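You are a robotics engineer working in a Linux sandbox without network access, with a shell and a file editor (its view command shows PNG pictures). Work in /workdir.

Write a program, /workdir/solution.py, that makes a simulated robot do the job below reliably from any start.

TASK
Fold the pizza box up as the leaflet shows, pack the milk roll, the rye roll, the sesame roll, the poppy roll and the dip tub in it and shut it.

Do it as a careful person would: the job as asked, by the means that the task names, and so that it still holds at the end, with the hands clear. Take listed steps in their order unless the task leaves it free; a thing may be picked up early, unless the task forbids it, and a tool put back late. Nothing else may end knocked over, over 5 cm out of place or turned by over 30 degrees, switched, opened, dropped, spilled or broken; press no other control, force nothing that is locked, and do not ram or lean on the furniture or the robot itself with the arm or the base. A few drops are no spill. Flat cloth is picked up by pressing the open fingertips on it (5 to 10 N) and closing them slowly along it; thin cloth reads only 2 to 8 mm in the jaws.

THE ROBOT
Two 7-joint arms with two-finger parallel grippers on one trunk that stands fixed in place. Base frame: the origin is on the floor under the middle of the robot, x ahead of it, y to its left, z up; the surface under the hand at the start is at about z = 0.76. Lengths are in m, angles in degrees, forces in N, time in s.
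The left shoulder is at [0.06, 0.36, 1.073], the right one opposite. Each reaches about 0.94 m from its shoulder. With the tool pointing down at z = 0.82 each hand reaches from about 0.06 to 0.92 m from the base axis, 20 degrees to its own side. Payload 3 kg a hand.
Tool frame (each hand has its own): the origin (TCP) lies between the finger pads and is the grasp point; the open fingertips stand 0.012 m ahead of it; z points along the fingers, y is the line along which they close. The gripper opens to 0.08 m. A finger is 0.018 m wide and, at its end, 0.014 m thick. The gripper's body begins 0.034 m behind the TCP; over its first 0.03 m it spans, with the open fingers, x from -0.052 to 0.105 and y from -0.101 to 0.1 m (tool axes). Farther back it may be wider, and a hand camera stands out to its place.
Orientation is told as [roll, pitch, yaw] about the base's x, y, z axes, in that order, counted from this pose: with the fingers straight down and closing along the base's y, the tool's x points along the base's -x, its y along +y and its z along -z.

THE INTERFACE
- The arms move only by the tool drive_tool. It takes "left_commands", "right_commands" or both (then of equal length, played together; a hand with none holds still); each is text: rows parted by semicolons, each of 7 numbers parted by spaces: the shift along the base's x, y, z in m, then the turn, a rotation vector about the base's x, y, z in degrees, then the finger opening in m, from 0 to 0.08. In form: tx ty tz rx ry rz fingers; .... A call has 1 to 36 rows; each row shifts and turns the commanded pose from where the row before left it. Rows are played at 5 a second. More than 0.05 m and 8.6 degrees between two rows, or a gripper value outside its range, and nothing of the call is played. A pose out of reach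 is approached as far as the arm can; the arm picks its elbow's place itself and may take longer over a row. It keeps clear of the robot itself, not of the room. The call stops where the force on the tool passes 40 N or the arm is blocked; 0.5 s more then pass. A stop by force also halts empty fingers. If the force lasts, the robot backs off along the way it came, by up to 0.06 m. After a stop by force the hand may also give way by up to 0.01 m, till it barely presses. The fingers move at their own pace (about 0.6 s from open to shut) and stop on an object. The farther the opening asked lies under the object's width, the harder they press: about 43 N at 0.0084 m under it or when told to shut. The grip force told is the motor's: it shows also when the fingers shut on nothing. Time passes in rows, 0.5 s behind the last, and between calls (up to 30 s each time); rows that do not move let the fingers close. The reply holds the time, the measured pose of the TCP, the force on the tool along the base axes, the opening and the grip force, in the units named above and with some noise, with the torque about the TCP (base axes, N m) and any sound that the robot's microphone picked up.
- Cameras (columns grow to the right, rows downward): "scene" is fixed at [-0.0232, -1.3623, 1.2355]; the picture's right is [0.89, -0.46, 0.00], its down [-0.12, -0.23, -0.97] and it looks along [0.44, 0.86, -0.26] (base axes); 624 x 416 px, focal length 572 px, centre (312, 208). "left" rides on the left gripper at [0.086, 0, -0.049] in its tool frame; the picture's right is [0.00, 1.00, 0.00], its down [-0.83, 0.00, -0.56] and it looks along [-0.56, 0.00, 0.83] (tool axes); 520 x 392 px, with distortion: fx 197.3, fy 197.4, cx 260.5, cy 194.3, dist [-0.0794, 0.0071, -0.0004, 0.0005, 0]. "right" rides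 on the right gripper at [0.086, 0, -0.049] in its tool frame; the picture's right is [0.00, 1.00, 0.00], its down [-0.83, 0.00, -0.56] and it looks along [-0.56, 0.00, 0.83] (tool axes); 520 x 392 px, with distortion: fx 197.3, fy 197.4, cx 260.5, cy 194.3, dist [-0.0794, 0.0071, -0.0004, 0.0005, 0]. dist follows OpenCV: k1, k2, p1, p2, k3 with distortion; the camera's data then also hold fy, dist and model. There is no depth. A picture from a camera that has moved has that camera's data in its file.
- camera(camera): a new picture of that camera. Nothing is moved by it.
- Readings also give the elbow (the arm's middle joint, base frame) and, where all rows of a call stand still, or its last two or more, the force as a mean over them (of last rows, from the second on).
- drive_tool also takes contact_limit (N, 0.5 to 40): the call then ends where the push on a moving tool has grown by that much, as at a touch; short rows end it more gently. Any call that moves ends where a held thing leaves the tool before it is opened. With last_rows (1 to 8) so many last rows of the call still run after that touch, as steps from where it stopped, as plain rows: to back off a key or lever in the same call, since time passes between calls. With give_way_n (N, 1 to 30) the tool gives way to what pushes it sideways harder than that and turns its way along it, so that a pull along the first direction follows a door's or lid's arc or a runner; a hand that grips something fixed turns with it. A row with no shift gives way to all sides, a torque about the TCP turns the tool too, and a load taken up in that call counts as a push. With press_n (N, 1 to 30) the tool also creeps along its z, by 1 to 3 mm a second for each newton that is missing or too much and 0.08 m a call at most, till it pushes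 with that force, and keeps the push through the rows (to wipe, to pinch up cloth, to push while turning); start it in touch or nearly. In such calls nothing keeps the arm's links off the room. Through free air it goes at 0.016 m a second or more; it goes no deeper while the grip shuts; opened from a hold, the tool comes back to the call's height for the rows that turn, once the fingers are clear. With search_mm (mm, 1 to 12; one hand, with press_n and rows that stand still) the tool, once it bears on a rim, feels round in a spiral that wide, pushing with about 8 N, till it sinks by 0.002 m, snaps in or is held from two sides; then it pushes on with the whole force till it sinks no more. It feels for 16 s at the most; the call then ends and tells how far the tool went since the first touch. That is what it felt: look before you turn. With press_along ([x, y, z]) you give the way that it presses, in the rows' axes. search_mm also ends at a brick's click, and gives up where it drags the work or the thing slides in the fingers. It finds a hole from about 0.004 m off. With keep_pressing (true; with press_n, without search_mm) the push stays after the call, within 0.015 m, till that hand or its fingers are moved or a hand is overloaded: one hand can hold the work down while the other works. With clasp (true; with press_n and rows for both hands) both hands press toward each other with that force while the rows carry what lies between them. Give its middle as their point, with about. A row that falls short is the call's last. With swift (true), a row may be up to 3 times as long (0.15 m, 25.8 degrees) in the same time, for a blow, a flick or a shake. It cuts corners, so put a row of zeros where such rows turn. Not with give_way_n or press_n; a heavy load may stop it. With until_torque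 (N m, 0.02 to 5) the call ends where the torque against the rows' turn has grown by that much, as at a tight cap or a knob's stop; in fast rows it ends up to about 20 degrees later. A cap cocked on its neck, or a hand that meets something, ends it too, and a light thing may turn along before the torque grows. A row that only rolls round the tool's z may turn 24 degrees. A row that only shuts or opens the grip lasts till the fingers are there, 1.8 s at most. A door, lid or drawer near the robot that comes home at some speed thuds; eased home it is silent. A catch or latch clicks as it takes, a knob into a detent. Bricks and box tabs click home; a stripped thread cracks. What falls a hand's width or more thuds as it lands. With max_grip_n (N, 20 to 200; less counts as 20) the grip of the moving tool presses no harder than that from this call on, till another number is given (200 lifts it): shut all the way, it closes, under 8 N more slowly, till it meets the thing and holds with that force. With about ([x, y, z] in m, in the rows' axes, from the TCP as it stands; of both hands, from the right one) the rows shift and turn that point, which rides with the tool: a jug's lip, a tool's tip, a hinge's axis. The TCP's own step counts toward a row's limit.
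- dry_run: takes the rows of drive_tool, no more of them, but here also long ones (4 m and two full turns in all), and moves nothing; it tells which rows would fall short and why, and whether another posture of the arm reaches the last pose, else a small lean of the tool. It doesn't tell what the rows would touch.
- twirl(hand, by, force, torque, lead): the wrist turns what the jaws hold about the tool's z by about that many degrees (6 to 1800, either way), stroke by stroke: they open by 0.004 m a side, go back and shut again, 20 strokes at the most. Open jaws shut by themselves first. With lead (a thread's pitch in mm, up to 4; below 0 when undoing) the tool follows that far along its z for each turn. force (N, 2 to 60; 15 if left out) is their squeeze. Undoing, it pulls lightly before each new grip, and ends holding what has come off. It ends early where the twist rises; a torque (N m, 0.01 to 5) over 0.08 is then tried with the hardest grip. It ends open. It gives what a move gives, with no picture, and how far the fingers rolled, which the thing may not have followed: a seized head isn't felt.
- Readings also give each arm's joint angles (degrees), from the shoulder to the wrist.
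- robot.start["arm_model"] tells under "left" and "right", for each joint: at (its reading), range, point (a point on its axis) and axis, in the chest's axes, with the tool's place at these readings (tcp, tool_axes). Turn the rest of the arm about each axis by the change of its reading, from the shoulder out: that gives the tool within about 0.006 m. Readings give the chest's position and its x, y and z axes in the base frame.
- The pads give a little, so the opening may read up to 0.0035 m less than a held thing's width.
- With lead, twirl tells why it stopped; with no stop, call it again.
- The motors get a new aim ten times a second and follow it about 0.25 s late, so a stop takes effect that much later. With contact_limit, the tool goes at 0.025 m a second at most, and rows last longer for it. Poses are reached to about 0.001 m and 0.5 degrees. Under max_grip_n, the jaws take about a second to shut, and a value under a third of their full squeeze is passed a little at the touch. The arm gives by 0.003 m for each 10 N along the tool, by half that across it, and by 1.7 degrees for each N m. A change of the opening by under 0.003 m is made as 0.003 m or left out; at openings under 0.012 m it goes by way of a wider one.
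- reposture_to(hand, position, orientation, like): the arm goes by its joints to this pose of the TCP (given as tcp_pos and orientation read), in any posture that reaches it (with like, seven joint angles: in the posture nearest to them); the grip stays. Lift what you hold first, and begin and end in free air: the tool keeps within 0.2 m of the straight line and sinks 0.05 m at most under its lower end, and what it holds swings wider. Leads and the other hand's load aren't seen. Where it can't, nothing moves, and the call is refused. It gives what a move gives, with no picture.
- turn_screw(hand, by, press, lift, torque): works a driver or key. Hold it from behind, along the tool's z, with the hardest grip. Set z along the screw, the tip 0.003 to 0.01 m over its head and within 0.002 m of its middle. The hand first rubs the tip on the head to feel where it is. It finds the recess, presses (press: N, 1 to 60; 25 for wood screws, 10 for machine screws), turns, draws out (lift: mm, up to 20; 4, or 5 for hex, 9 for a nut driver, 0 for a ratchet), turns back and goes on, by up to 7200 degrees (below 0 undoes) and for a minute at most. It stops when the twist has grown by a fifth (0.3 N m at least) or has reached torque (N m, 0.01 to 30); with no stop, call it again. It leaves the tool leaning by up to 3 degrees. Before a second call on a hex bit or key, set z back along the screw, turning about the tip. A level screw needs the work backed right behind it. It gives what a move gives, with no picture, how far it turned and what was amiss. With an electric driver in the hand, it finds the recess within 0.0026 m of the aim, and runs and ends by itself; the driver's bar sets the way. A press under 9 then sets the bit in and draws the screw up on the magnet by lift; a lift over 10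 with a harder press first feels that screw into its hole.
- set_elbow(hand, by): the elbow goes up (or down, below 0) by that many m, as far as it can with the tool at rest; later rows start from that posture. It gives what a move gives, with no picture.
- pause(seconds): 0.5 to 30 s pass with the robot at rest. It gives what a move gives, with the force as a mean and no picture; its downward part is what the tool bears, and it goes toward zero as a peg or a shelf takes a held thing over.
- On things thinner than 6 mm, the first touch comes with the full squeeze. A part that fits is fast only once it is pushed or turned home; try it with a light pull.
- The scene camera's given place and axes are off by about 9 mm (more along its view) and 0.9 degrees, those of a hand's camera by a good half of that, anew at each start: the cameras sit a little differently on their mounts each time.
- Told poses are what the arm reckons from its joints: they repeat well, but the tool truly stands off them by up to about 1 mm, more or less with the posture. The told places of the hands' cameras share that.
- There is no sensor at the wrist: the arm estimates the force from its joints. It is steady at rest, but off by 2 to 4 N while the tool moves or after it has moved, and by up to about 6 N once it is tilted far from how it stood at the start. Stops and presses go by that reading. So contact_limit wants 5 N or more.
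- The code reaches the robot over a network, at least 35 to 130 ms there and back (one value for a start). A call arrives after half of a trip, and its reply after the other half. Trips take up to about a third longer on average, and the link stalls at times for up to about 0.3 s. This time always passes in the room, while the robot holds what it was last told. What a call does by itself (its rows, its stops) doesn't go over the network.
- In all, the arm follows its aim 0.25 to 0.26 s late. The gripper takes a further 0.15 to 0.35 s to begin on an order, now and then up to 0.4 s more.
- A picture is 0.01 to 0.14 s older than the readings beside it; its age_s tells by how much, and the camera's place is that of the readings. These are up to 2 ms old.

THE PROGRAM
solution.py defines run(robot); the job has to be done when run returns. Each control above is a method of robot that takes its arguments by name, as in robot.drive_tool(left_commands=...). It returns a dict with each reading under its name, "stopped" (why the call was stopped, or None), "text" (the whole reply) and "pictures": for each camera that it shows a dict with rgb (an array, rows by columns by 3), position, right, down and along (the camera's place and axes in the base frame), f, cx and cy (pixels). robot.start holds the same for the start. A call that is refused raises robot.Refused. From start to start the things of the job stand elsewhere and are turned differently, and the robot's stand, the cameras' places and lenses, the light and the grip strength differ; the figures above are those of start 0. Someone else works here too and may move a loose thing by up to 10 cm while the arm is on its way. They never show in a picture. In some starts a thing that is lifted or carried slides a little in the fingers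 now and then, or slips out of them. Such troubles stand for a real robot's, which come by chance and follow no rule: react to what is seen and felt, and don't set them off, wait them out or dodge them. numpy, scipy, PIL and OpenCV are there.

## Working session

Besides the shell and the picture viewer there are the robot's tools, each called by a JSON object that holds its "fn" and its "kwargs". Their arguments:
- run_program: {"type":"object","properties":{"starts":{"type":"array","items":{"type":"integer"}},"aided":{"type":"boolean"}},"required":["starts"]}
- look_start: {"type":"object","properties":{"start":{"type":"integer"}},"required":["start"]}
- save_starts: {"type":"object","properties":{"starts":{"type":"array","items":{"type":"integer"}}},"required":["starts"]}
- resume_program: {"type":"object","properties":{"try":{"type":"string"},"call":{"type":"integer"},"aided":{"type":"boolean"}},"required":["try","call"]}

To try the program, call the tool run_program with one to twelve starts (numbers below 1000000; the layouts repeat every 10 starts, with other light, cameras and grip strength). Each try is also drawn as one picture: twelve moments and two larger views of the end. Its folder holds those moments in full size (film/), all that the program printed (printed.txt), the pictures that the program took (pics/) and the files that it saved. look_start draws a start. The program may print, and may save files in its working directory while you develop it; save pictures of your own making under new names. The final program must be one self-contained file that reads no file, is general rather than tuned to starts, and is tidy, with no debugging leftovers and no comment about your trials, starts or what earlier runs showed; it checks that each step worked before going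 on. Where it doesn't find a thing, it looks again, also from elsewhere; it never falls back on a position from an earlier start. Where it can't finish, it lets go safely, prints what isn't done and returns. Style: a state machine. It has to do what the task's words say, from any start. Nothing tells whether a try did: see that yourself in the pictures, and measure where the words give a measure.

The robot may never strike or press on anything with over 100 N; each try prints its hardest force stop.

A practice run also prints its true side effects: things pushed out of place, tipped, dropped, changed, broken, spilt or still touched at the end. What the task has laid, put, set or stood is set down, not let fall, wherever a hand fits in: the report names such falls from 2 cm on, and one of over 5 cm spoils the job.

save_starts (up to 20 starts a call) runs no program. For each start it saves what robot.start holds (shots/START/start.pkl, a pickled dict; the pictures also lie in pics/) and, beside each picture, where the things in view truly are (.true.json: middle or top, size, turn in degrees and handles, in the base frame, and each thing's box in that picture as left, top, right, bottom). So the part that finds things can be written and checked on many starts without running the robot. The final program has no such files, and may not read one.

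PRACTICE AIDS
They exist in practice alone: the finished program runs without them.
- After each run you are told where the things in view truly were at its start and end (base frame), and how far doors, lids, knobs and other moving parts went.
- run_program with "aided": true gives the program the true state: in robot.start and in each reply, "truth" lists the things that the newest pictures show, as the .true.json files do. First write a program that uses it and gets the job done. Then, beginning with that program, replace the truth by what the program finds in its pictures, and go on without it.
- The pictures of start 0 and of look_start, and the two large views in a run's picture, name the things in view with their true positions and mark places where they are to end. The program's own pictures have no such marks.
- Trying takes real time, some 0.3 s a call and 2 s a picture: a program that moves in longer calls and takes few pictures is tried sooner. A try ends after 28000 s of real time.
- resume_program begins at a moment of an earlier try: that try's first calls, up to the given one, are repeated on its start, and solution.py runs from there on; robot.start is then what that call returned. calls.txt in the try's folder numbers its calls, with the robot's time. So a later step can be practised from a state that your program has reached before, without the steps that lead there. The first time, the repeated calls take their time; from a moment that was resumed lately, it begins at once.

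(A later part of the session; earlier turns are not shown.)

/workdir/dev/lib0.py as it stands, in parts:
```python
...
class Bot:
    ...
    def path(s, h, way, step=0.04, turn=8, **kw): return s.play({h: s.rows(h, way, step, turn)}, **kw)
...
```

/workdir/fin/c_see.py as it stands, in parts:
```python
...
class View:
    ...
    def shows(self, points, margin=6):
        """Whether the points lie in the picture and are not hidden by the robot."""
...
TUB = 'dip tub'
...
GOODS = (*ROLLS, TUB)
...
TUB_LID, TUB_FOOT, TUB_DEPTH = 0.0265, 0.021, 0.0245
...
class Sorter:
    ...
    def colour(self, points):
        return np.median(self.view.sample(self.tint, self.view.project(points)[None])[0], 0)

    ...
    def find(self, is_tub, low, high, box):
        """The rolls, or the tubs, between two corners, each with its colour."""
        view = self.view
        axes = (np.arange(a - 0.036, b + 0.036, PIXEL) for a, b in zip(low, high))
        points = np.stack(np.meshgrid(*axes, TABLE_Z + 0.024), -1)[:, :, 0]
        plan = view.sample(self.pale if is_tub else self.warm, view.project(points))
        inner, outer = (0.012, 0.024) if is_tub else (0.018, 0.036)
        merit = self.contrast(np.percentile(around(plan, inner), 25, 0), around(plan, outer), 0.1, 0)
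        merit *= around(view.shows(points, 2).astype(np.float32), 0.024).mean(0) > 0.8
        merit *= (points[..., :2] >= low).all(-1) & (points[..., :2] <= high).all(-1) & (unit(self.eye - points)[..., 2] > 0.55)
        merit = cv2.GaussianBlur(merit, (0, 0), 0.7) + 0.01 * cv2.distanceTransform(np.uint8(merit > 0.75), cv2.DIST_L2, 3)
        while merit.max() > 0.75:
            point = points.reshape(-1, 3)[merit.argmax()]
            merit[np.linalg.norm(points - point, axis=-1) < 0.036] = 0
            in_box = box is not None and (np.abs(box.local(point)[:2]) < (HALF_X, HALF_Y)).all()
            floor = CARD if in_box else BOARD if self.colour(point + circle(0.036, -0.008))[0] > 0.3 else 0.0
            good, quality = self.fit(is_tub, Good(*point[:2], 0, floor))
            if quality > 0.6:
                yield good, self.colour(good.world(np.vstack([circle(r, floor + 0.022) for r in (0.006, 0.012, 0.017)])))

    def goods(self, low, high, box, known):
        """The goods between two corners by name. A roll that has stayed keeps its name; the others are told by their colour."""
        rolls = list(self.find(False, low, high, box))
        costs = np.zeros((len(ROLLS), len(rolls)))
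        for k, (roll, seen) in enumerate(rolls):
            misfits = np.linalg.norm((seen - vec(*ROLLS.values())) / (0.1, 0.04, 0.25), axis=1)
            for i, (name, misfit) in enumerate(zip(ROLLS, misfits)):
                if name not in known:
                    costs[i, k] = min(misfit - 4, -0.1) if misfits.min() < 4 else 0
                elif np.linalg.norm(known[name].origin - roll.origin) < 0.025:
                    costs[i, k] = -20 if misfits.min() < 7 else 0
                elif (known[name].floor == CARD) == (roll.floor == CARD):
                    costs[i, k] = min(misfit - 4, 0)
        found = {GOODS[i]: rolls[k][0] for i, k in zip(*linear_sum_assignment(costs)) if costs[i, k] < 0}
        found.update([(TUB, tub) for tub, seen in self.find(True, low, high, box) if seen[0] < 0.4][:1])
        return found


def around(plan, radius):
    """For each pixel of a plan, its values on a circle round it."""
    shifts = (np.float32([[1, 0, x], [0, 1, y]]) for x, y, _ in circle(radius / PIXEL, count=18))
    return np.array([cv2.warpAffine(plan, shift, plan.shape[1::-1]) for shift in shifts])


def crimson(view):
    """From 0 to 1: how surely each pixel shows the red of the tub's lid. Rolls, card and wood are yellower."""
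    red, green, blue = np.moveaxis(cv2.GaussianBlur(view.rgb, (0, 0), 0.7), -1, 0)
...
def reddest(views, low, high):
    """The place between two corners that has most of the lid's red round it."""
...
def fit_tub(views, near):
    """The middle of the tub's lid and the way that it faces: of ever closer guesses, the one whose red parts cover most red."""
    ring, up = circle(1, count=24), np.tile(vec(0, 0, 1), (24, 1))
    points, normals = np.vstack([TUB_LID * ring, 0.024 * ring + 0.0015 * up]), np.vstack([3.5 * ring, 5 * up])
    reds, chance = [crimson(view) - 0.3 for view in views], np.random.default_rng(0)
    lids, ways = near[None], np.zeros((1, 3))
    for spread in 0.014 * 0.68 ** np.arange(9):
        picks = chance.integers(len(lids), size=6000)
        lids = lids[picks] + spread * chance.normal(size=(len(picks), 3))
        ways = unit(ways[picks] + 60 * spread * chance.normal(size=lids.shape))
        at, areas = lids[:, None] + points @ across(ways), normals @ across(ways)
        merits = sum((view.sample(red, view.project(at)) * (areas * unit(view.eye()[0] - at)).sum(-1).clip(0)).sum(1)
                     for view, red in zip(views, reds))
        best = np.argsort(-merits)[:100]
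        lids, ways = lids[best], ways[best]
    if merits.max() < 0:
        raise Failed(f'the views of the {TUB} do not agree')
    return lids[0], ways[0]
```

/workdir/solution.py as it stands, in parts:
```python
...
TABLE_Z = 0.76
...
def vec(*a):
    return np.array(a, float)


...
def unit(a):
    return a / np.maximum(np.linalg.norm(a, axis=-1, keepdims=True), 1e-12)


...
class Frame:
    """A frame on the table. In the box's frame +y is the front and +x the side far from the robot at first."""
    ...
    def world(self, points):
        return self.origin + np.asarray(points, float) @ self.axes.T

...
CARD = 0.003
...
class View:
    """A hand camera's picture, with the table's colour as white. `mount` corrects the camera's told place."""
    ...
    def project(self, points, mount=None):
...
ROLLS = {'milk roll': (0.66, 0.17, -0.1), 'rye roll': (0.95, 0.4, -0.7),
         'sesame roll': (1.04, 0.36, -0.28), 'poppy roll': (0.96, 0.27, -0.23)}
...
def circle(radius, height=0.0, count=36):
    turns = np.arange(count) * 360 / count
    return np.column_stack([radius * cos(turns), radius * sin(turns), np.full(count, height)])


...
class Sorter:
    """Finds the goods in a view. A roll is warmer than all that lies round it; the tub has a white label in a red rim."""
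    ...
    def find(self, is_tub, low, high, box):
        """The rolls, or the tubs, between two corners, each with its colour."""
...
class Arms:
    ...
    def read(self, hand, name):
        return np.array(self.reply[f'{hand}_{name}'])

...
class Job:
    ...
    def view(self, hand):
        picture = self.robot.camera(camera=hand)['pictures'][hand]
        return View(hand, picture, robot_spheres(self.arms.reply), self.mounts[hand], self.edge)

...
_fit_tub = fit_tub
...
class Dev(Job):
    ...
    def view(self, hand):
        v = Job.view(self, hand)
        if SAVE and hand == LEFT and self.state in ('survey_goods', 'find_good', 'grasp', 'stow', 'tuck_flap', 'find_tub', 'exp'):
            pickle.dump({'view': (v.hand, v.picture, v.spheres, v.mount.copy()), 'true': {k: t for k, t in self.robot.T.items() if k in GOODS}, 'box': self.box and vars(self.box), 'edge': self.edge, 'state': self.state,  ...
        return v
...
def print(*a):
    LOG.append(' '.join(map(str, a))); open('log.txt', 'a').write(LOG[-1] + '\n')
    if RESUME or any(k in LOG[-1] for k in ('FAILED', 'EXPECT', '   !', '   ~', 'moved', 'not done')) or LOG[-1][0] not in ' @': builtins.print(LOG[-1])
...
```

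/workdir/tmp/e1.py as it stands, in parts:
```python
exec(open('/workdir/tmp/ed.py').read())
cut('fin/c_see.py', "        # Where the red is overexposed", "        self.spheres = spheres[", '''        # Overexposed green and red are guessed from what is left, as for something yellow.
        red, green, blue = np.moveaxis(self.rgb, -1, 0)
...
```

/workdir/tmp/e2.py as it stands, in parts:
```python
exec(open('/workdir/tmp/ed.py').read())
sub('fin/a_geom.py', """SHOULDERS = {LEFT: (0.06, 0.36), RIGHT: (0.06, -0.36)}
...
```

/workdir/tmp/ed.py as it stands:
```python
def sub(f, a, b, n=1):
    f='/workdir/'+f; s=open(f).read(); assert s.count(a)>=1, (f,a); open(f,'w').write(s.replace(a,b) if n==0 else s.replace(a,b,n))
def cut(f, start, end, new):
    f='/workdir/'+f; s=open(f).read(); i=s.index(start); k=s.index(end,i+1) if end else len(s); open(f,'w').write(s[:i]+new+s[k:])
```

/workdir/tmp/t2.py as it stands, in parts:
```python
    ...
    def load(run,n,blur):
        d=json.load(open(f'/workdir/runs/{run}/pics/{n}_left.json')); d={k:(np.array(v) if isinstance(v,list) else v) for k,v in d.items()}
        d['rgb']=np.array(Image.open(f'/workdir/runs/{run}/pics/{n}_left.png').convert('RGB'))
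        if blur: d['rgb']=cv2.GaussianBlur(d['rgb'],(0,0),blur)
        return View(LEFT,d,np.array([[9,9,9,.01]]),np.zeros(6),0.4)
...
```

```bash
cd /workdir && grep -n "see\|moved\|@" runs/152_start3053/log.txt | sed -n 1,90p
```

```text
1:@0 survey
3:@14 survey_goods
4:   see 16 None False 5
5:@17 place_blank
8:@26 place_blank
11:@35 place_blank
13:@38 start_far_side
18:@66 near_side
20:@88 far_side
22:@106 back_ears
25:@138 front_ears
28:@164 square_sides
30:@174 front_wall
32:@187 inner_wall
35:@195 lock_tabs
37:@216 back_wall
39:@231 flap
40:@238 wings
41:@250 square_wings
42:@273 turn_back
45:@290 find_good
46:@291 grasp
47:   see 293 milk roll [-0.  1.] yaw 2 floor 0.008/0.008 
48:   see 296 milk roll [0. 2.] yaw 2 floor 0.008/0.008 
53:@318 stow
54:@324 grasp
55:   see 326 milk roll [-0. -0.] yaw -2 floor 0.003/0.003 lies [2. 1.] tilt 0
56:@326 find_good
57:@327 grasp
58:   see 329 rye roll [-0.  1.] yaw 3 floor 0.008/0.008 
59:   see 332 rye roll [1. 2.] yaw -1 floor 0.008/0.008 
62:@346 stow
63:@352 grasp
64:   see 354 rye roll [-0. -0.] yaw 4 floor 0.003/0.003 lies [2. 0.] tilt 0
65:@354 find_good
66:@355 grasp
67:   see 357 sesame roll [-0.  1.] yaw 5 floor 0.008/0.008 
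68:   moved sesame roll [-58. -48.] 0.008 hand z 0.05
69:   see 360 sesame roll None 
70:   moved sesame roll [-58. -48.] 0.008 hand z 0.09
71:   see 362 sesame roll [ 77. -35.] yaw 22 floor 0.008/0.008 
72:@363 grasp
73:   moved sesame roll [-77.  35.] 0.008 hand z 0.12
74:   see 365 sesame roll [ 75. -34.] yaw 25 floor 0.008/0.008 
75:   moved sesame roll [-75.  34.] 0.008 hand z 0.05
76:   see 368 sesame roll [ 76. -34.] yaw 25 floor 0.008/0.008 
81:@390 stow
82:@396 grasp
83:   moved sesame roll [-70. 204.] 0.008 hand z 0.125
84:   see 398 sesame roll [  69. -204.] yaw 33 floor 0.003/0.008 
85:@398 find_good
86:@399 grasp
87:   moved poppy roll [  70. -205.] 0.003 hand z 0.12
88:   see 401 poppy roll [-71. 205.] yaw -31 floor 0.008/0.003 lies [ 83. -26.] tilt 0
89:   moved poppy roll [  71. -205.] 0.003 hand z 0.05
90:   see 404 poppy roll [-70. 206.] yaw -35 floor 0.008/0.003 lies [ 83. -26.] tilt 0
95:@426 stow
96:@432 grasp
97:   moved poppy roll [ 83. -26.] 0.003 hand z 0.125
98:   see 434 poppy roll [-84.  25.] yaw 3 floor 0.003/0.003 lies [ 83. -26.] tilt 0
99:@434 find_good
100:@435 grasp
101:   see 437 dip tub [0. 1.] yaw 20 floor 0.000/0.000 
102:   see 440 dip tub [0. 1.] yaw 5 floor 0.000/0.000 
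104:@447 stow
105:@453 grasp
106:   see 455 dip tub [ 0. -0.] yaw 20 floor 0.003/0.003 lies [0. 0.] tilt 0
107:@455 find_good
108:@455 raise_lid
112:@472 grasp
113:   moved dip tub [  0. 113.] -0.007 hand z 0.125
114:   see 474 dip tub None 
115:@474 find_good
116:@475 find_tub
120:@503 turn_tub
122:@513 find_tub
124:@521 grasp
125:   see 523 dip tub [0. 1.] yaw 36 floor 0.008/0.008 
126:   see 526 dip tub [-0.  1.] yaw 44 floor 0.008/0.008 
128:@533 stow
129:@539 grasp
130:   see 541 dip tub [-0.  0.] yaw -3 floor 0.003/0.003 lies [2. 0.] tilt 0
131:@541 find_good
132:@541 raise_lid
137:@558 grasp
138:   moved dip tub [ 16. 183.] 0.008 hand z 0.125
139:   see 560 dip tub None 
140:@560 find_good
141:@561 find_tub
143:@581 grasp
```

```bash
cd /workdir && cat > tmp/t5.py <<'E'
import sys, pickle, numpy as np, cv2
sys.path.insert(0,'/workdir')
import solution as S
from PIL import Image
d=sys.argv[1]; ims=[]
for n in sys.argv[2:]:
    G=pickle.load(open(f'runs/{d}/goods{int(n):03d}.pkl','rb'))
    v=S.View(*G['view'],G['edge'])
    im=G['view'][1]['rgb'].copy()
    so=S.Sorter(v); p=G['hand'][0]
    low,high=(np.clip(p[:2]+w*0.13,(G['edge'],-1),(G['edge']+S.GOODS_DEPTH,1)) for w in (-1,1))
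    print(n,G['good'],np.round(p,3),{k:np.round(t['centre'][:2],3).tolist() for k,t in G['true'].items()})
    for g,c in so.find(False,low,high,S.Frame(G['box']['x'],G['box']['y'],G['box']['angle'])):
        m=np.linalg.norm((c-S.vec(*S.ROLLS.values()))/(0.1,0.04,0.25),axis=1)
        name=min(G['true'],key=lambda k:np.linalg.norm(np.array(G['true'][k]['centre'][:2])-g.origin[:2]))
        print('   ',name,np.round(g.origin[:2],3),np.round(c,2),np.round(m,1))
        x,y=v.project(g.world((0,0,0.03))[None])[0]; cv2.circle(im,(int(x),int(y)),3,(255,0,0),-1)
    ims.append(im)
while len(ims)%2: ims.append(ims[0]*0)
Image.fromarray(np.vstack([np.hstack(ims[i:i+2]) for i in range(0,len(ims),2)])).save('tmp/v.png')
E
python tmp/t5.py 152_start3053 357 360 362 365
```

```text
357 sesame roll [0.554 0.167 0.892] {'milk roll': [0.46, -0.145], 'rye roll': [0.542, -0.171], 'sesame roll': [0.554, 0.164], 'poppy roll': [0.572, 0.082], 'dip tub': [0.671, 0.062]}
    sesame roll [0.554 0.165] [ 0.96  0.33 -0.01] [5.  3.3 1.5 1.7]
    poppy roll [0.572 0.083] [0.86 0.25 0.07] [3.  4.9 3.5 1.6]
360 sesame roll [0.554 0.165 0.822] {'milk roll': [0.46, -0.145], 'rye roll': [0.542, -0.171], 'sesame roll': [0.496, 0.117], 'poppy roll': [0.572, 0.082], 'dip tub': [0.671, 0.062]}
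    sesame roll [0.496 0.117] [ 0.96  0.31 -0.  ] [4.6 3.6 1.9 1.4]
362 sesame roll [0.554 0.165 0.862] {'milk roll': [0.46, -0.145], 'rye roll': [0.542, -0.171], 'sesame roll': [0.496, 0.117], 'poppy roll': [0.572, 0.082], 'dip tub': [0.671, 0.062]}
    sesame roll [0.496 0.117] [ 0.96  0.31 -0.  ] [4.6 3.6 1.9 1.3]
    poppy roll [0.573 0.082] [0.86 0.26 0.05] [3.  4.8 3.4 1.6]
365 sesame roll [0.573 0.082 0.892] {'milk roll': [0.46, -0.145], 'rye roll': [0.542, -0.171], 'sesame roll': [0.496, 0.117], 'poppy roll': [0.572, 0.082], 'dip tub': [0.671, 0.062]}
    poppy roll [0.571 0.083] [0.9  0.26 0.12] [3.4 4.8 3.3 1.5]
    sesame roll [0.496 0.116] [ 0.99  0.31 -0.  ] [4.8 3.6 1.8 1.3]
```

View /workdir/tmp/v.png

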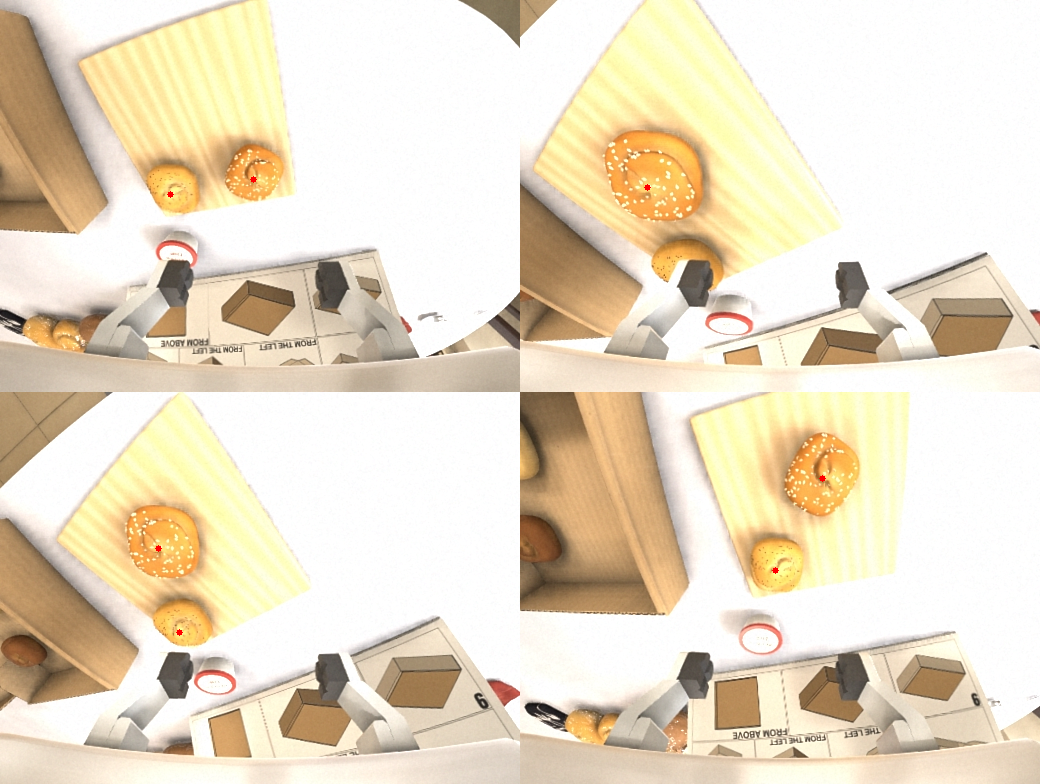

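```bash
cd /workdir && cat tmp/t4.py; cat tmp/ed.py; grep -h "tub" runs/152_*/log.txt | grep '!' | cut -c1-150 | head -120
```

```text
import sys,pickle,time; sys.path.insert(0,'/workdir')
import solution as S
from solution import *
class R: 
    start=pickle.load(open(sorted(__import__('glob').glob('/workdir/shots/0/start.pkl'))[0],'rb')); Refused=Exception
j=Job(R); j.edge=0.4; j.box=Frame(0.511,-0.107,0); j.good=TUB
j.goods={n:Good(*j.box.world((x,y,0))[:2],0,CARD) for n,(x,y,_) in zip(ROLLS,SPOTS)}
def way(t,h): return vec(sin(t)*cos(h),sin(t)*sin(h),cos(t))
for name,lid,w,fl in (('inv by wall',(0.593,0.022,0.7615),way(177,0),0),('inv mid wall',(0.52,0.02,0.7615),way(177,0),0),('inv free',(0.53,0.18,0.7695),way(176,100),0),('inv in box',(0.511,-0.109,0.7645),way(177,0),CARD),
   *[('side %d'%h,(0.55,0.15,0.794),way(77,h),0) for h in range(-180,180,45)],*[('side box %d'%h,(0.511+0.012*cos(h),-0.109+0.012*sin(h),0.789),way(77,h),CARD) for h in range(-180,0,30)],('on rolls',(0.52,-0.08,0.81),way(20,40),CARD)):
    j.goods[TUB]=Good(*lid[:2],0,fl); t=time.time(); p,tilt=j.tub_grasp(vec(*lid),w)
    sys.stdout.write('%-14s yaw %5.0f lean %2.0f tilt %4.0f clear %5.1f skew %.2f tips %.4f  %.2fs\n'%(name,p.yaw,np.degrees(np.arccos(p.lean[2,2])),tilt,1000*j.clearance(p),w@p.axes[:,1],p.p[2]-0.772,time.time()-t))
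def sub(f, a, b, n=1):
    f='/workdir/'+f; s=open(f).read(); assert s.count(a)>=1, (f,a); open(f,'w').write(s.replace(a,b) if n==0 else s.replace(a,b,n))
def cut(f, start, end, new):
    f='/workdir/'+f; s=open(f).read(); i=s.index(start); k=s.index(end,i+1) if end else len(s); open(f,'w').write(s[:i]+new+s[k:])
   ! tub 487 at [0.617 0.037 0.776] tilt 165 heading 111 err [ 1.  1. -2.] tilt 169
   ! tub grasp yaw -70 lean 15 tilt 150 clear 14.2 skew -0.00
   ! 497 find_tub stopped in row 3 (left hand): the held thing left the tool; the commanded pose is now the 
   ! tub 521 at [0.638 0.141 0.789] tilt 75 heading -117 err [ 1.  2. -3.] tilt 76
   ! tub grasp yaw 65 lean 15 tilt 60 clear 27.2 skew 0.03
   ! tub 547 at [0.638 0.147 0.78 ] tilt 1 heading -123 err [ 2.  2. -1.] tilt 0
   ! tub 607 at [0.627 0.136 0.79 ] tilt 75 heading 78 err [ 1.  1. -2.] tilt 76
   ! tub grasp yaw -100 lean 15 tilt 60 clear 95.9 skew 0.04
   ! tub 633 at [0.641 0.147 0.781] tilt 0 heading -37 err [ 1.  2. -0.] tilt 0
   ! tub 695 at [0.617 0.007 0.784] tilt 82 heading 90 err [ 0.  1. -1.] tilt 84
   ! tub grasp yaw -90 lean 15 tilt 67 clear 18.0 skew -0.01
   ! tub 721 at [0.641 0.147 0.779] tilt 0 heading 137 err [ 2.  2. -2.] tilt 0
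   ! tub 783 at [0.594 0.017 0.769] tilt 168 heading 104 err [ 2. -0. -4.] tilt 180
   ! tub grasp yaw -75 lean 15 tilt 153 clear 5.9 skew 0.00
   ! 807 find_tub stopped in row 4 (left hand): the held thing left the tool; the commanded pose is now the 
   ! tub 831 at [0.642 0.15  0.779] tilt 1 heading -147 err [ 2.  2. -2.] tilt 0
   ! tub 891 at [ 0.639 -0.033  0.786] tilt 81 heading -90 err [ 2.  2. -2.] tilt 83
   ! tub grasp yaw 75 lean 0 tilt 81 clear -10.3 skew -0.26
   ! tub 495 at [ 0.512 -0.003  0.784] tilt 82 heading 91 err [-0.  0. -1.] tilt 85
   ! tub grasp yaw -90 lean 15 tilt 67 clear 17.2 skew -0.01
   ! tub 521 at [0.533 0.122 0.78 ] tilt 1 heading -76 err [-0.  1. -1.] tilt 0
   ! tub 581 at [0.531 0.067 0.779] tilt 2 heading -65 err [ 1.  0. -2.] tilt 0
   ! tub 641 at [ 0.573 -0.005  0.785] tilt 87 heading 90 err [-1.  0. -1.] tilt 89
   ! tub grasp yaw -90 lean 15 tilt 72 clear 15.3 skew 0.00
   ! tub 667 at [0.531 0.123 0.78 ] tilt 1 heading -35 err [ 1.  1. -1.] tilt 0
   ! tub 727 at [0.533 0.01  0.774] tilt 3 heading 82 err [-0.  0.  1.] tilt 0
   ! tub 794 at [ 0.512 -0.119  0.783] tilt 30 heading -23 err [ 0.  1. -2.] tilt 32
   ! tub grasp yaw -15 lean 0 tilt -29 clear 1.2 skew -0.07
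   ! tub 820 at [0.517 0.101 0.779] tilt 2 heading -92 err [ 1.  0. -2.] tilt 0
   ! tub 880 at [ 0.574 -0.002  0.765] tilt 161 heading 156 err [ 3. -1. -8.] tilt 180
   ! tub grasp yaw -15 lean 0 tilt 162 clear 4.8 skew 0.05
   ! 904 find_tub stopped in row 3 (left hand): the held thing left the tool; the commanded pose is now the 
   ! tub 928 at [0.553 0.143 0.78 ] tilt 2 heading 101 err [ 1.  1. -1.] tilt 0
   ! tub 474 at [ 0.584 -0.002  0.771] tilt 150 heading 126 err [ 2. -0. -8.] tilt 166
   ! tub grasp yaw -55 lean 0 tilt 150 clear 6.0 skew -0.01
   ! 484 find_tub stopped in row 2 (left hand): the held thing left the tool; the commanded pose is now the 
   ! tub 519 at [0.549 0.135 0.78 ] tilt 2 heading 174 err [ 2.  0. -1.] tilt 0
   ! tub 581 at [0.536 0.058 0.779] tilt 10 heading 142 err [ 2. -0. -2.] tilt 0
   ! tub 643 at [0.519 0.019 0.781] tilt 172 heading -142 err [ 1.  1. -0.] tilt 180
   ! tub grasp yaw 40 lean 0 tilt 172 clear 15.2 skew 0.00
   ! tub 683 at [0.52  0.076 0.782] tilt 171 heading 127 err [1. 1. 1.] tilt 180
   ! tub grasp yaw -55 lean 15 tilt 156 clear 55.8 skew -0.01
   ! tub 723 at [0.519 0.091 0.789] tilt 74 heading -116 err [ 1.  1. -3.] tilt 76
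   ! tub grasp yaw 65 lean 15 tilt 59 clear 18.5 skew 0.01
   ! tub 749 at [0.523 0.088 0.78 ] tilt 2 heading 150 err [ 2.  0. -1.] tilt 0
   ! tub 811 at [0.465 0.04  0.763] tilt 140 heading -173 err [  2.   1. -18.] tilt 180
   ! tub grasp yaw 5 lean nan tilt 140 clear 6.0 skew -0.03
   ! 820 turn_tub stopped in row 5 (left hand): the held thing left the tool; the commanded pose is now the 
   ! tub 849 at [0.467 0.037 0.764] tilt 143 heading -176 err [  3.   1. -17.] tilt 180
   ! tub grasp yaw 5 lean nan tilt 143 clear 6.0 skew 0.01
   ! tub 875 at [0.529 0.096 0.79 ] tilt 74 heading -111 err [ 0.  1. -2.] tilt 76
   ! tub grasp yaw 70 lean 15 tilt 59 clear 21.3 skew 0.01
   ! tub 901 at [0.523 0.088 0.78 ] tilt 1 heading 168 err [ 2.  1. -1.] tilt 0
   ! tub 963 at [ 0.522 -0.089  0.783] tilt 74 heading 165 err [ 1.  0. -3.] tilt 76
   ! tub grasp yaw -10 lean 0 tilt 74 clear -2.7 skew 0.08
   ! tub 501 at [ 0.611 -0.112  0.775] tilt 3 heading -180 err [ 3.  1. -1.] tilt 0
   ! tub 477 at [0.491 0.06  0.782] tilt 178 heading -43 err [0. 0. 1.] tilt 180
   ! tub grasp yaw -45 lean 15 tilt 167 clear 15.3 skew 0.00
   ! tub 517 at [0.488 0.163 0.78 ] tilt 1 heading -120 err [ 2.  2. -1.] tilt 0
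   ! tub 579 at [0.635 0.079 0.768] tilt 167 heading 144 err [ 3.  1. -5.] tilt 180
   ! tub grasp yaw -5 lean nan tilt 168 clear 6.0 skew 0.12
   ! 603 find_tub stopped in row 3 (left hand): the held thing left the tool; the commanded pose is now the 
   ! tub 627 at [0.478 0.167 0.78 ] tilt 1 heading 167 err [ 2.  1. -1.] tilt 0
   ! tub 689 at [0.533 0.037 0.776] tilt 162 heading 103 err [ 3. -0. -2.] tilt 168
   ! tub grasp yaw -75 lean 15 tilt 147 clear 18.4 skew 0.01
   ! 692 find_tub stopped in row 4 (left hand): the held thing left the tool; the commanded pose is now the 
   ! tub 716 at [0.497 0.141 0.789] tilt 76 heading -109 err [ 2.  2. -2.] tilt 76
   ! tub grasp yaw 70 lean 15 tilt 61 clear 24.0 skew -0.01
   ! tub 742 at [0.486 0.147 0.78 ] tilt 2 heading -141 err [ 2.  1. -1.] tilt 0
   ! tub 804 at [0.518 0.037 0.777] tilt 12 heading -96 err [ 3. -0. -1.] tilt 15
   ! tub 866 at [ 0.51  -0.061  0.787] tilt 74 heading 8 err [0. 1. 0.] tilt 76
   ! tub grasp yaw -175 lean nan tilt 74 clear -4.0 skew -0.05
   ! tub 475 at [ 0.564 -0.07   0.783] tilt 74 heading 103 err [-0.  0. -1.] tilt 76
   ! tub grasp yaw -75 lean 15 tilt 59 clear 10.5 skew 0.04
   ! tub 501 at [0.524 0.034 0.781] tilt 1 heading 174 err [ 0.  1. -0.] tilt 0
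   ! tub 563 at [0.555 0.005 0.781] tilt 2 heading -142 err [-1.  1. -0.] tilt 0
   ! tub 625 at [ 0.521 -0.078  0.785] tilt 88 heading 91 err [-1.  0. -1.] tilt 90
   ! tub grasp yaw -90 lean 15 tilt 73 clear 15.4 skew -0.02
   ! tub 651 at [0.523 0.034 0.781] tilt 1 heading -162 err [-0.  0. -0.] tilt 0
   ! tub 713 at [ 0.507 -0.192  0.784] tilt 74 heading 71 err [-0.  0. -2.] tilt 76
   ! tub grasp yaw -105 lean 0 tilt 74 clear -1.5 skew 0.07
   ! tub 477 at [0.561 0.007 0.784] tilt 84 heading 90 err [ 1.  1. -2.] tilt 87
   ! tub grasp yaw -90 lean 15 tilt 69 clear 17.2 skew 0.01
   ! tub 503 at [0.535 0.194 0.779] tilt 1 heading -159 err [ 1.  1. -2.] tilt 0
```

```bash
cd /workdir && cp -r fin tmp/fin_v9a && python - <<'E'
exec(open('/workdir/tmp/ed.py').read())
sub('fin/c_see.py','''        ways = unit(ways[picks] + 60 * spread * chance.normal(size=lids.shape))
''','''        ways = unit(ways[picks] + 60 * spread * chance.normal(size=lids.shape))
        slant = np.hypot(ways[:, 0], ways[:, 1])
        lids[:, 2] = lids[:, 2].clip(TABLE_Z + np.maximum(TUB_LID * slant, TUB_FOOT * slant + TUB_DEPTH * ways[:, 2]))
''')
cut('fin/c_see.py','    def goods(self, low, high, box, known):','\n\ndef around(','''    def goods(self, low, high, box, known):
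        """The goods between two corners by name.

        A roll that has stayed keeps its name. One whose place is unknown, or seen to be empty, is told by its colour."""
        def in_sight(good):
            return between(good.origin, low, high) and self.view.shows(good.world(circle(0.024, 0.024)), 2).mean() > 0.8

        rolls = list(self.find(False, low, high, box))
        costs = np.zeros((len(ROLLS), len(rolls)))
        for k, (roll, seen) in enumerate(rolls):
            misfits = np.linalg.norm((seen - vec(*ROLLS.values())) / (0.1, 0.04, 0.25), axis=1)
            for i, (name, misfit) in enumerate(zip(ROLLS, misfits)):
                if name not in known:
                    costs[i, k] = min(misfit - 4, -0.1) if misfits.min() < 4 else 0
                elif np.linalg.norm(known[name].origin - roll.origin) < 0.025:
                    costs[i, k] = -20 if misfits.min() < 7 else 0
                elif (known[name].floor == CARD) == (roll.floor == CARD) and in_sight(known[name]):
                    costs[i, k] = min(misfit - 4, 0)
        found = {GOODS[i]: rolls[k][0] for i, k in zip(*linear_sum_assignment(costs)) if costs[i, k] < 0}
        found.update([(TUB, tub) for tub, seen in self.find(True, low, high, box) if seen[0] < 0.4][:1])
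        return found


def between(points, low, high):
    return ((low <= points[..., :2]) & (points[..., :2] <= high)).all(-1)
''')
sub('fin/c_see.py','''(points[..., :2] >= low).all(-1) & (points[..., :2] <= high).all(-1) & (unit''','''between(points, low, high) & (unit''')
E
python mk.py && cat > tmp/t6.py <<'E'
import sys, pickle, glob, re, numpy as np, multiprocessing as M
sys.path.insert(0,'/workdir')
import solution as S
def one(a):
    d,n,old=a
    Gs=[pickle.load(open(f,'rb')) for f in sorted(glob.glob(d+'/goods*.pkl'),key=lambda f:int(re.findall(r'(\d+)\.pkl',f)[0])) if int(re.findall(r'(\d+)\.pkl',f)[0])<=n][-4:]
    views=[S.View(*G['view'],G['edge']) for G in Gs]; t=[G['true'][S.TUB] for G in Gs if S.TUB in G['true']][-1]
    near=np.array(t['centre'])
    lid,way=S._fit_tub(views,S.reddest(views,near[:2]-0.08,near[:2]+0.08))
    return '%s %d err %s tilt %.0f/%.0f   old %s'%(d[-4:],n,np.round(1000*(lid-0.0115*way-t['centre'])),np.degrees(np.arccos(way[2])),t['tilt'],old)
jobs=[]
for d in sorted(glob.glob('runs/152_*')):
    for l in open(d+'/log.txt'):
        m=re.match(r'   ! tub (\d+) at .* tilt (\d+) heading .* err (.*\]) ',l)
        if m: jobs.append((d,int(m[1]),m[3]+' '+m[2]))
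with M.Pool(4) as p:
    for r in p.map(one,jobs): print(r)
E
python tmp/t6.py
```

```text
3015 487 err [ 1.  1. -1.] tilt 166/169   old [ 1.  1. -2.] 165
3015 521 err [ 1.  2. -3.] tilt 75/76   old [ 1.  2. -3.] 75
3015 547 err [ 1.  2. -1.] tilt 1/0   old [ 2.  2. -1.] 1
3015 607 err [ 1.  1. -2.] tilt 75/76   old [ 1.  1. -2.] 75
3015 633 err [ 2.  2. -1.] tilt 1/0   old [ 1.  2. -0.] 0
3015 695 err [ 1.  1. -0.] tilt 82/84   old [ 0.  1. -1.] 82
3015 721 err [ 2.  2. -1.] tilt 0/0   old [ 2.  2. -2.] 0
3015 783 err [1. 1. 1.] tilt 175/180   old [ 2. -0. -4.] 168
3015 831 err [ 1.  2. -2.] tilt 1/0   old [ 2.  2. -2.] 1
3015 891 err [ 1.  2. -1.] tilt 81/83   old [ 2.  2. -2.] 81
3053 495 err [-1.  0. -0.] tilt 82/85   old [-0.  0. -1.] 82
3053 521 err [-0.  1. -1.] tilt 1/0   old [-0.  1. -1.] 1
3053 581 err [ 1.  1. -2.] tilt 2/0   old [ 1.  0. -2.] 2
3053 641 err [-1.  1. -0.] tilt 87/89   old [-1.  0. -1.] 87
3053 667 err [ 1.  2. -2.] tilt 2/0   old [ 1.  1. -1.] 1
3053 727 err [-0.  0.  1.] tilt 3/0   old [-0.  0.  1.] 3
3053 794 err [ 0.  0. -2.] tilt 30/32   old [ 0.  1. -2.] 30
3053 820 err [ 1.  1. -1.] tilt 3/0   old [ 1.  0. -2.] 2
3053 880 err [ 1. -0.  0.] tilt 176/180   old [ 3. -1. -8.] 161
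3053 928 err [ 1.  0. -1.] tilt 2/0   old [ 1.  1. -1.] 2
3090 474 err [ 1. -1. -1.] tilt 164/166   old [ 2. -0. -8.] 150
3090 519 err [ 2.  0. -1.] tilt 1/0   old [ 2.  0. -1.] 2
3090 581 err [ 3. -0. -3.] tilt 11/0   old [ 2. -0. -2.] 10
3090 643 err [1. 1. 0.] tilt 172/180   old [ 1.  1. -0.] 172
3090 683 err [0. 1. 2.] tilt 170/180   old [1. 1. 1.] 171
3090 723 err [ 2.  1. -3.] tilt 75/76   old [ 1.  1. -3.] 74
3090 749 err [ 2.  0. -2.] tilt 2/0   old [ 2.  0. -1.] 2
3090 811 err [ 3.  0. -4.] tilt 168/180   old [  2.   1. -18.] 140
3090 849 err [ 3. -0. -4.] tilt 167/180   old [  3.   1. -17.] 143
3090 875 err [ 1.  1. -3.] tilt 75/76   old [ 0.  1. -2.] 74
3090 901 err [ 1.  1. -0.] tilt 0/0   old [ 2.  1. -1.] 1
3090 963 err [ 1.  1. -2.] tilt 74/76   old [ 1.  0. -3.] 74
6009 501 err [ 3.  0. -2.] tilt 3/0   old [ 3.  1. -1.] 3
7342 477 err [1. 0. 1.] tilt 178/180   old [0. 0. 1.] 178
7342 517 err [ 2.  1. -1.] tilt 1/0   old [ 2.  2. -1.] 1
7342 579 err [ 2.  1. -0.] tilt 178/180   old [ 3.  1. -5.] 167
7342 627 err [ 2.  1. -2.] tilt 0/0   old [ 2.  1. -1.] 1
7342 689 err [ 2. -0. -0.] tilt 165/168   old [ 3. -0. -2.] 162
7342 716 err [ 2.  1. -2.] tilt 76/76   old [ 2.  2. -2.] 76
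7342 742 err [ 2.  1. -1.] tilt 2/0   old [ 2.  1. -1.] 2
7342 804 err [ 2. -0. -1.] tilt 12/15   old [ 3. -0. -1.] 12
7342 866 err [0. 1. 0.] tilt 73/76   old [0. 1. 0.] 74
7564 475 err [-1.  0. -0.] tilt 74/76   old [-0.  0. -1.] 74
7564 501 err [ 0.  1. -0.] tilt 2/0   old [ 0.  1. -0.] 1
7564 563 err [-1.  1.  0.] tilt 1/0   old [-1.  1. -0.] 2
7564 625 err [-2.  0.  0.] tilt 88/90   old [-1.  0. -1.] 88
7564 651 err [-0.  0. -0.] tilt 1/0   old [-0.  0. -0.] 1
7564 713 err [-0.  0. -2.] tilt 74/76   old [-0.  0. -2.] 74
7908 477 err [ 0.  1. -1.] tilt 85/87   old [ 1.  1. -2.] 84
7908 503 err [ 1.  1. -2.] tilt 1/0   old [ 1.  1. -2.] 1
```

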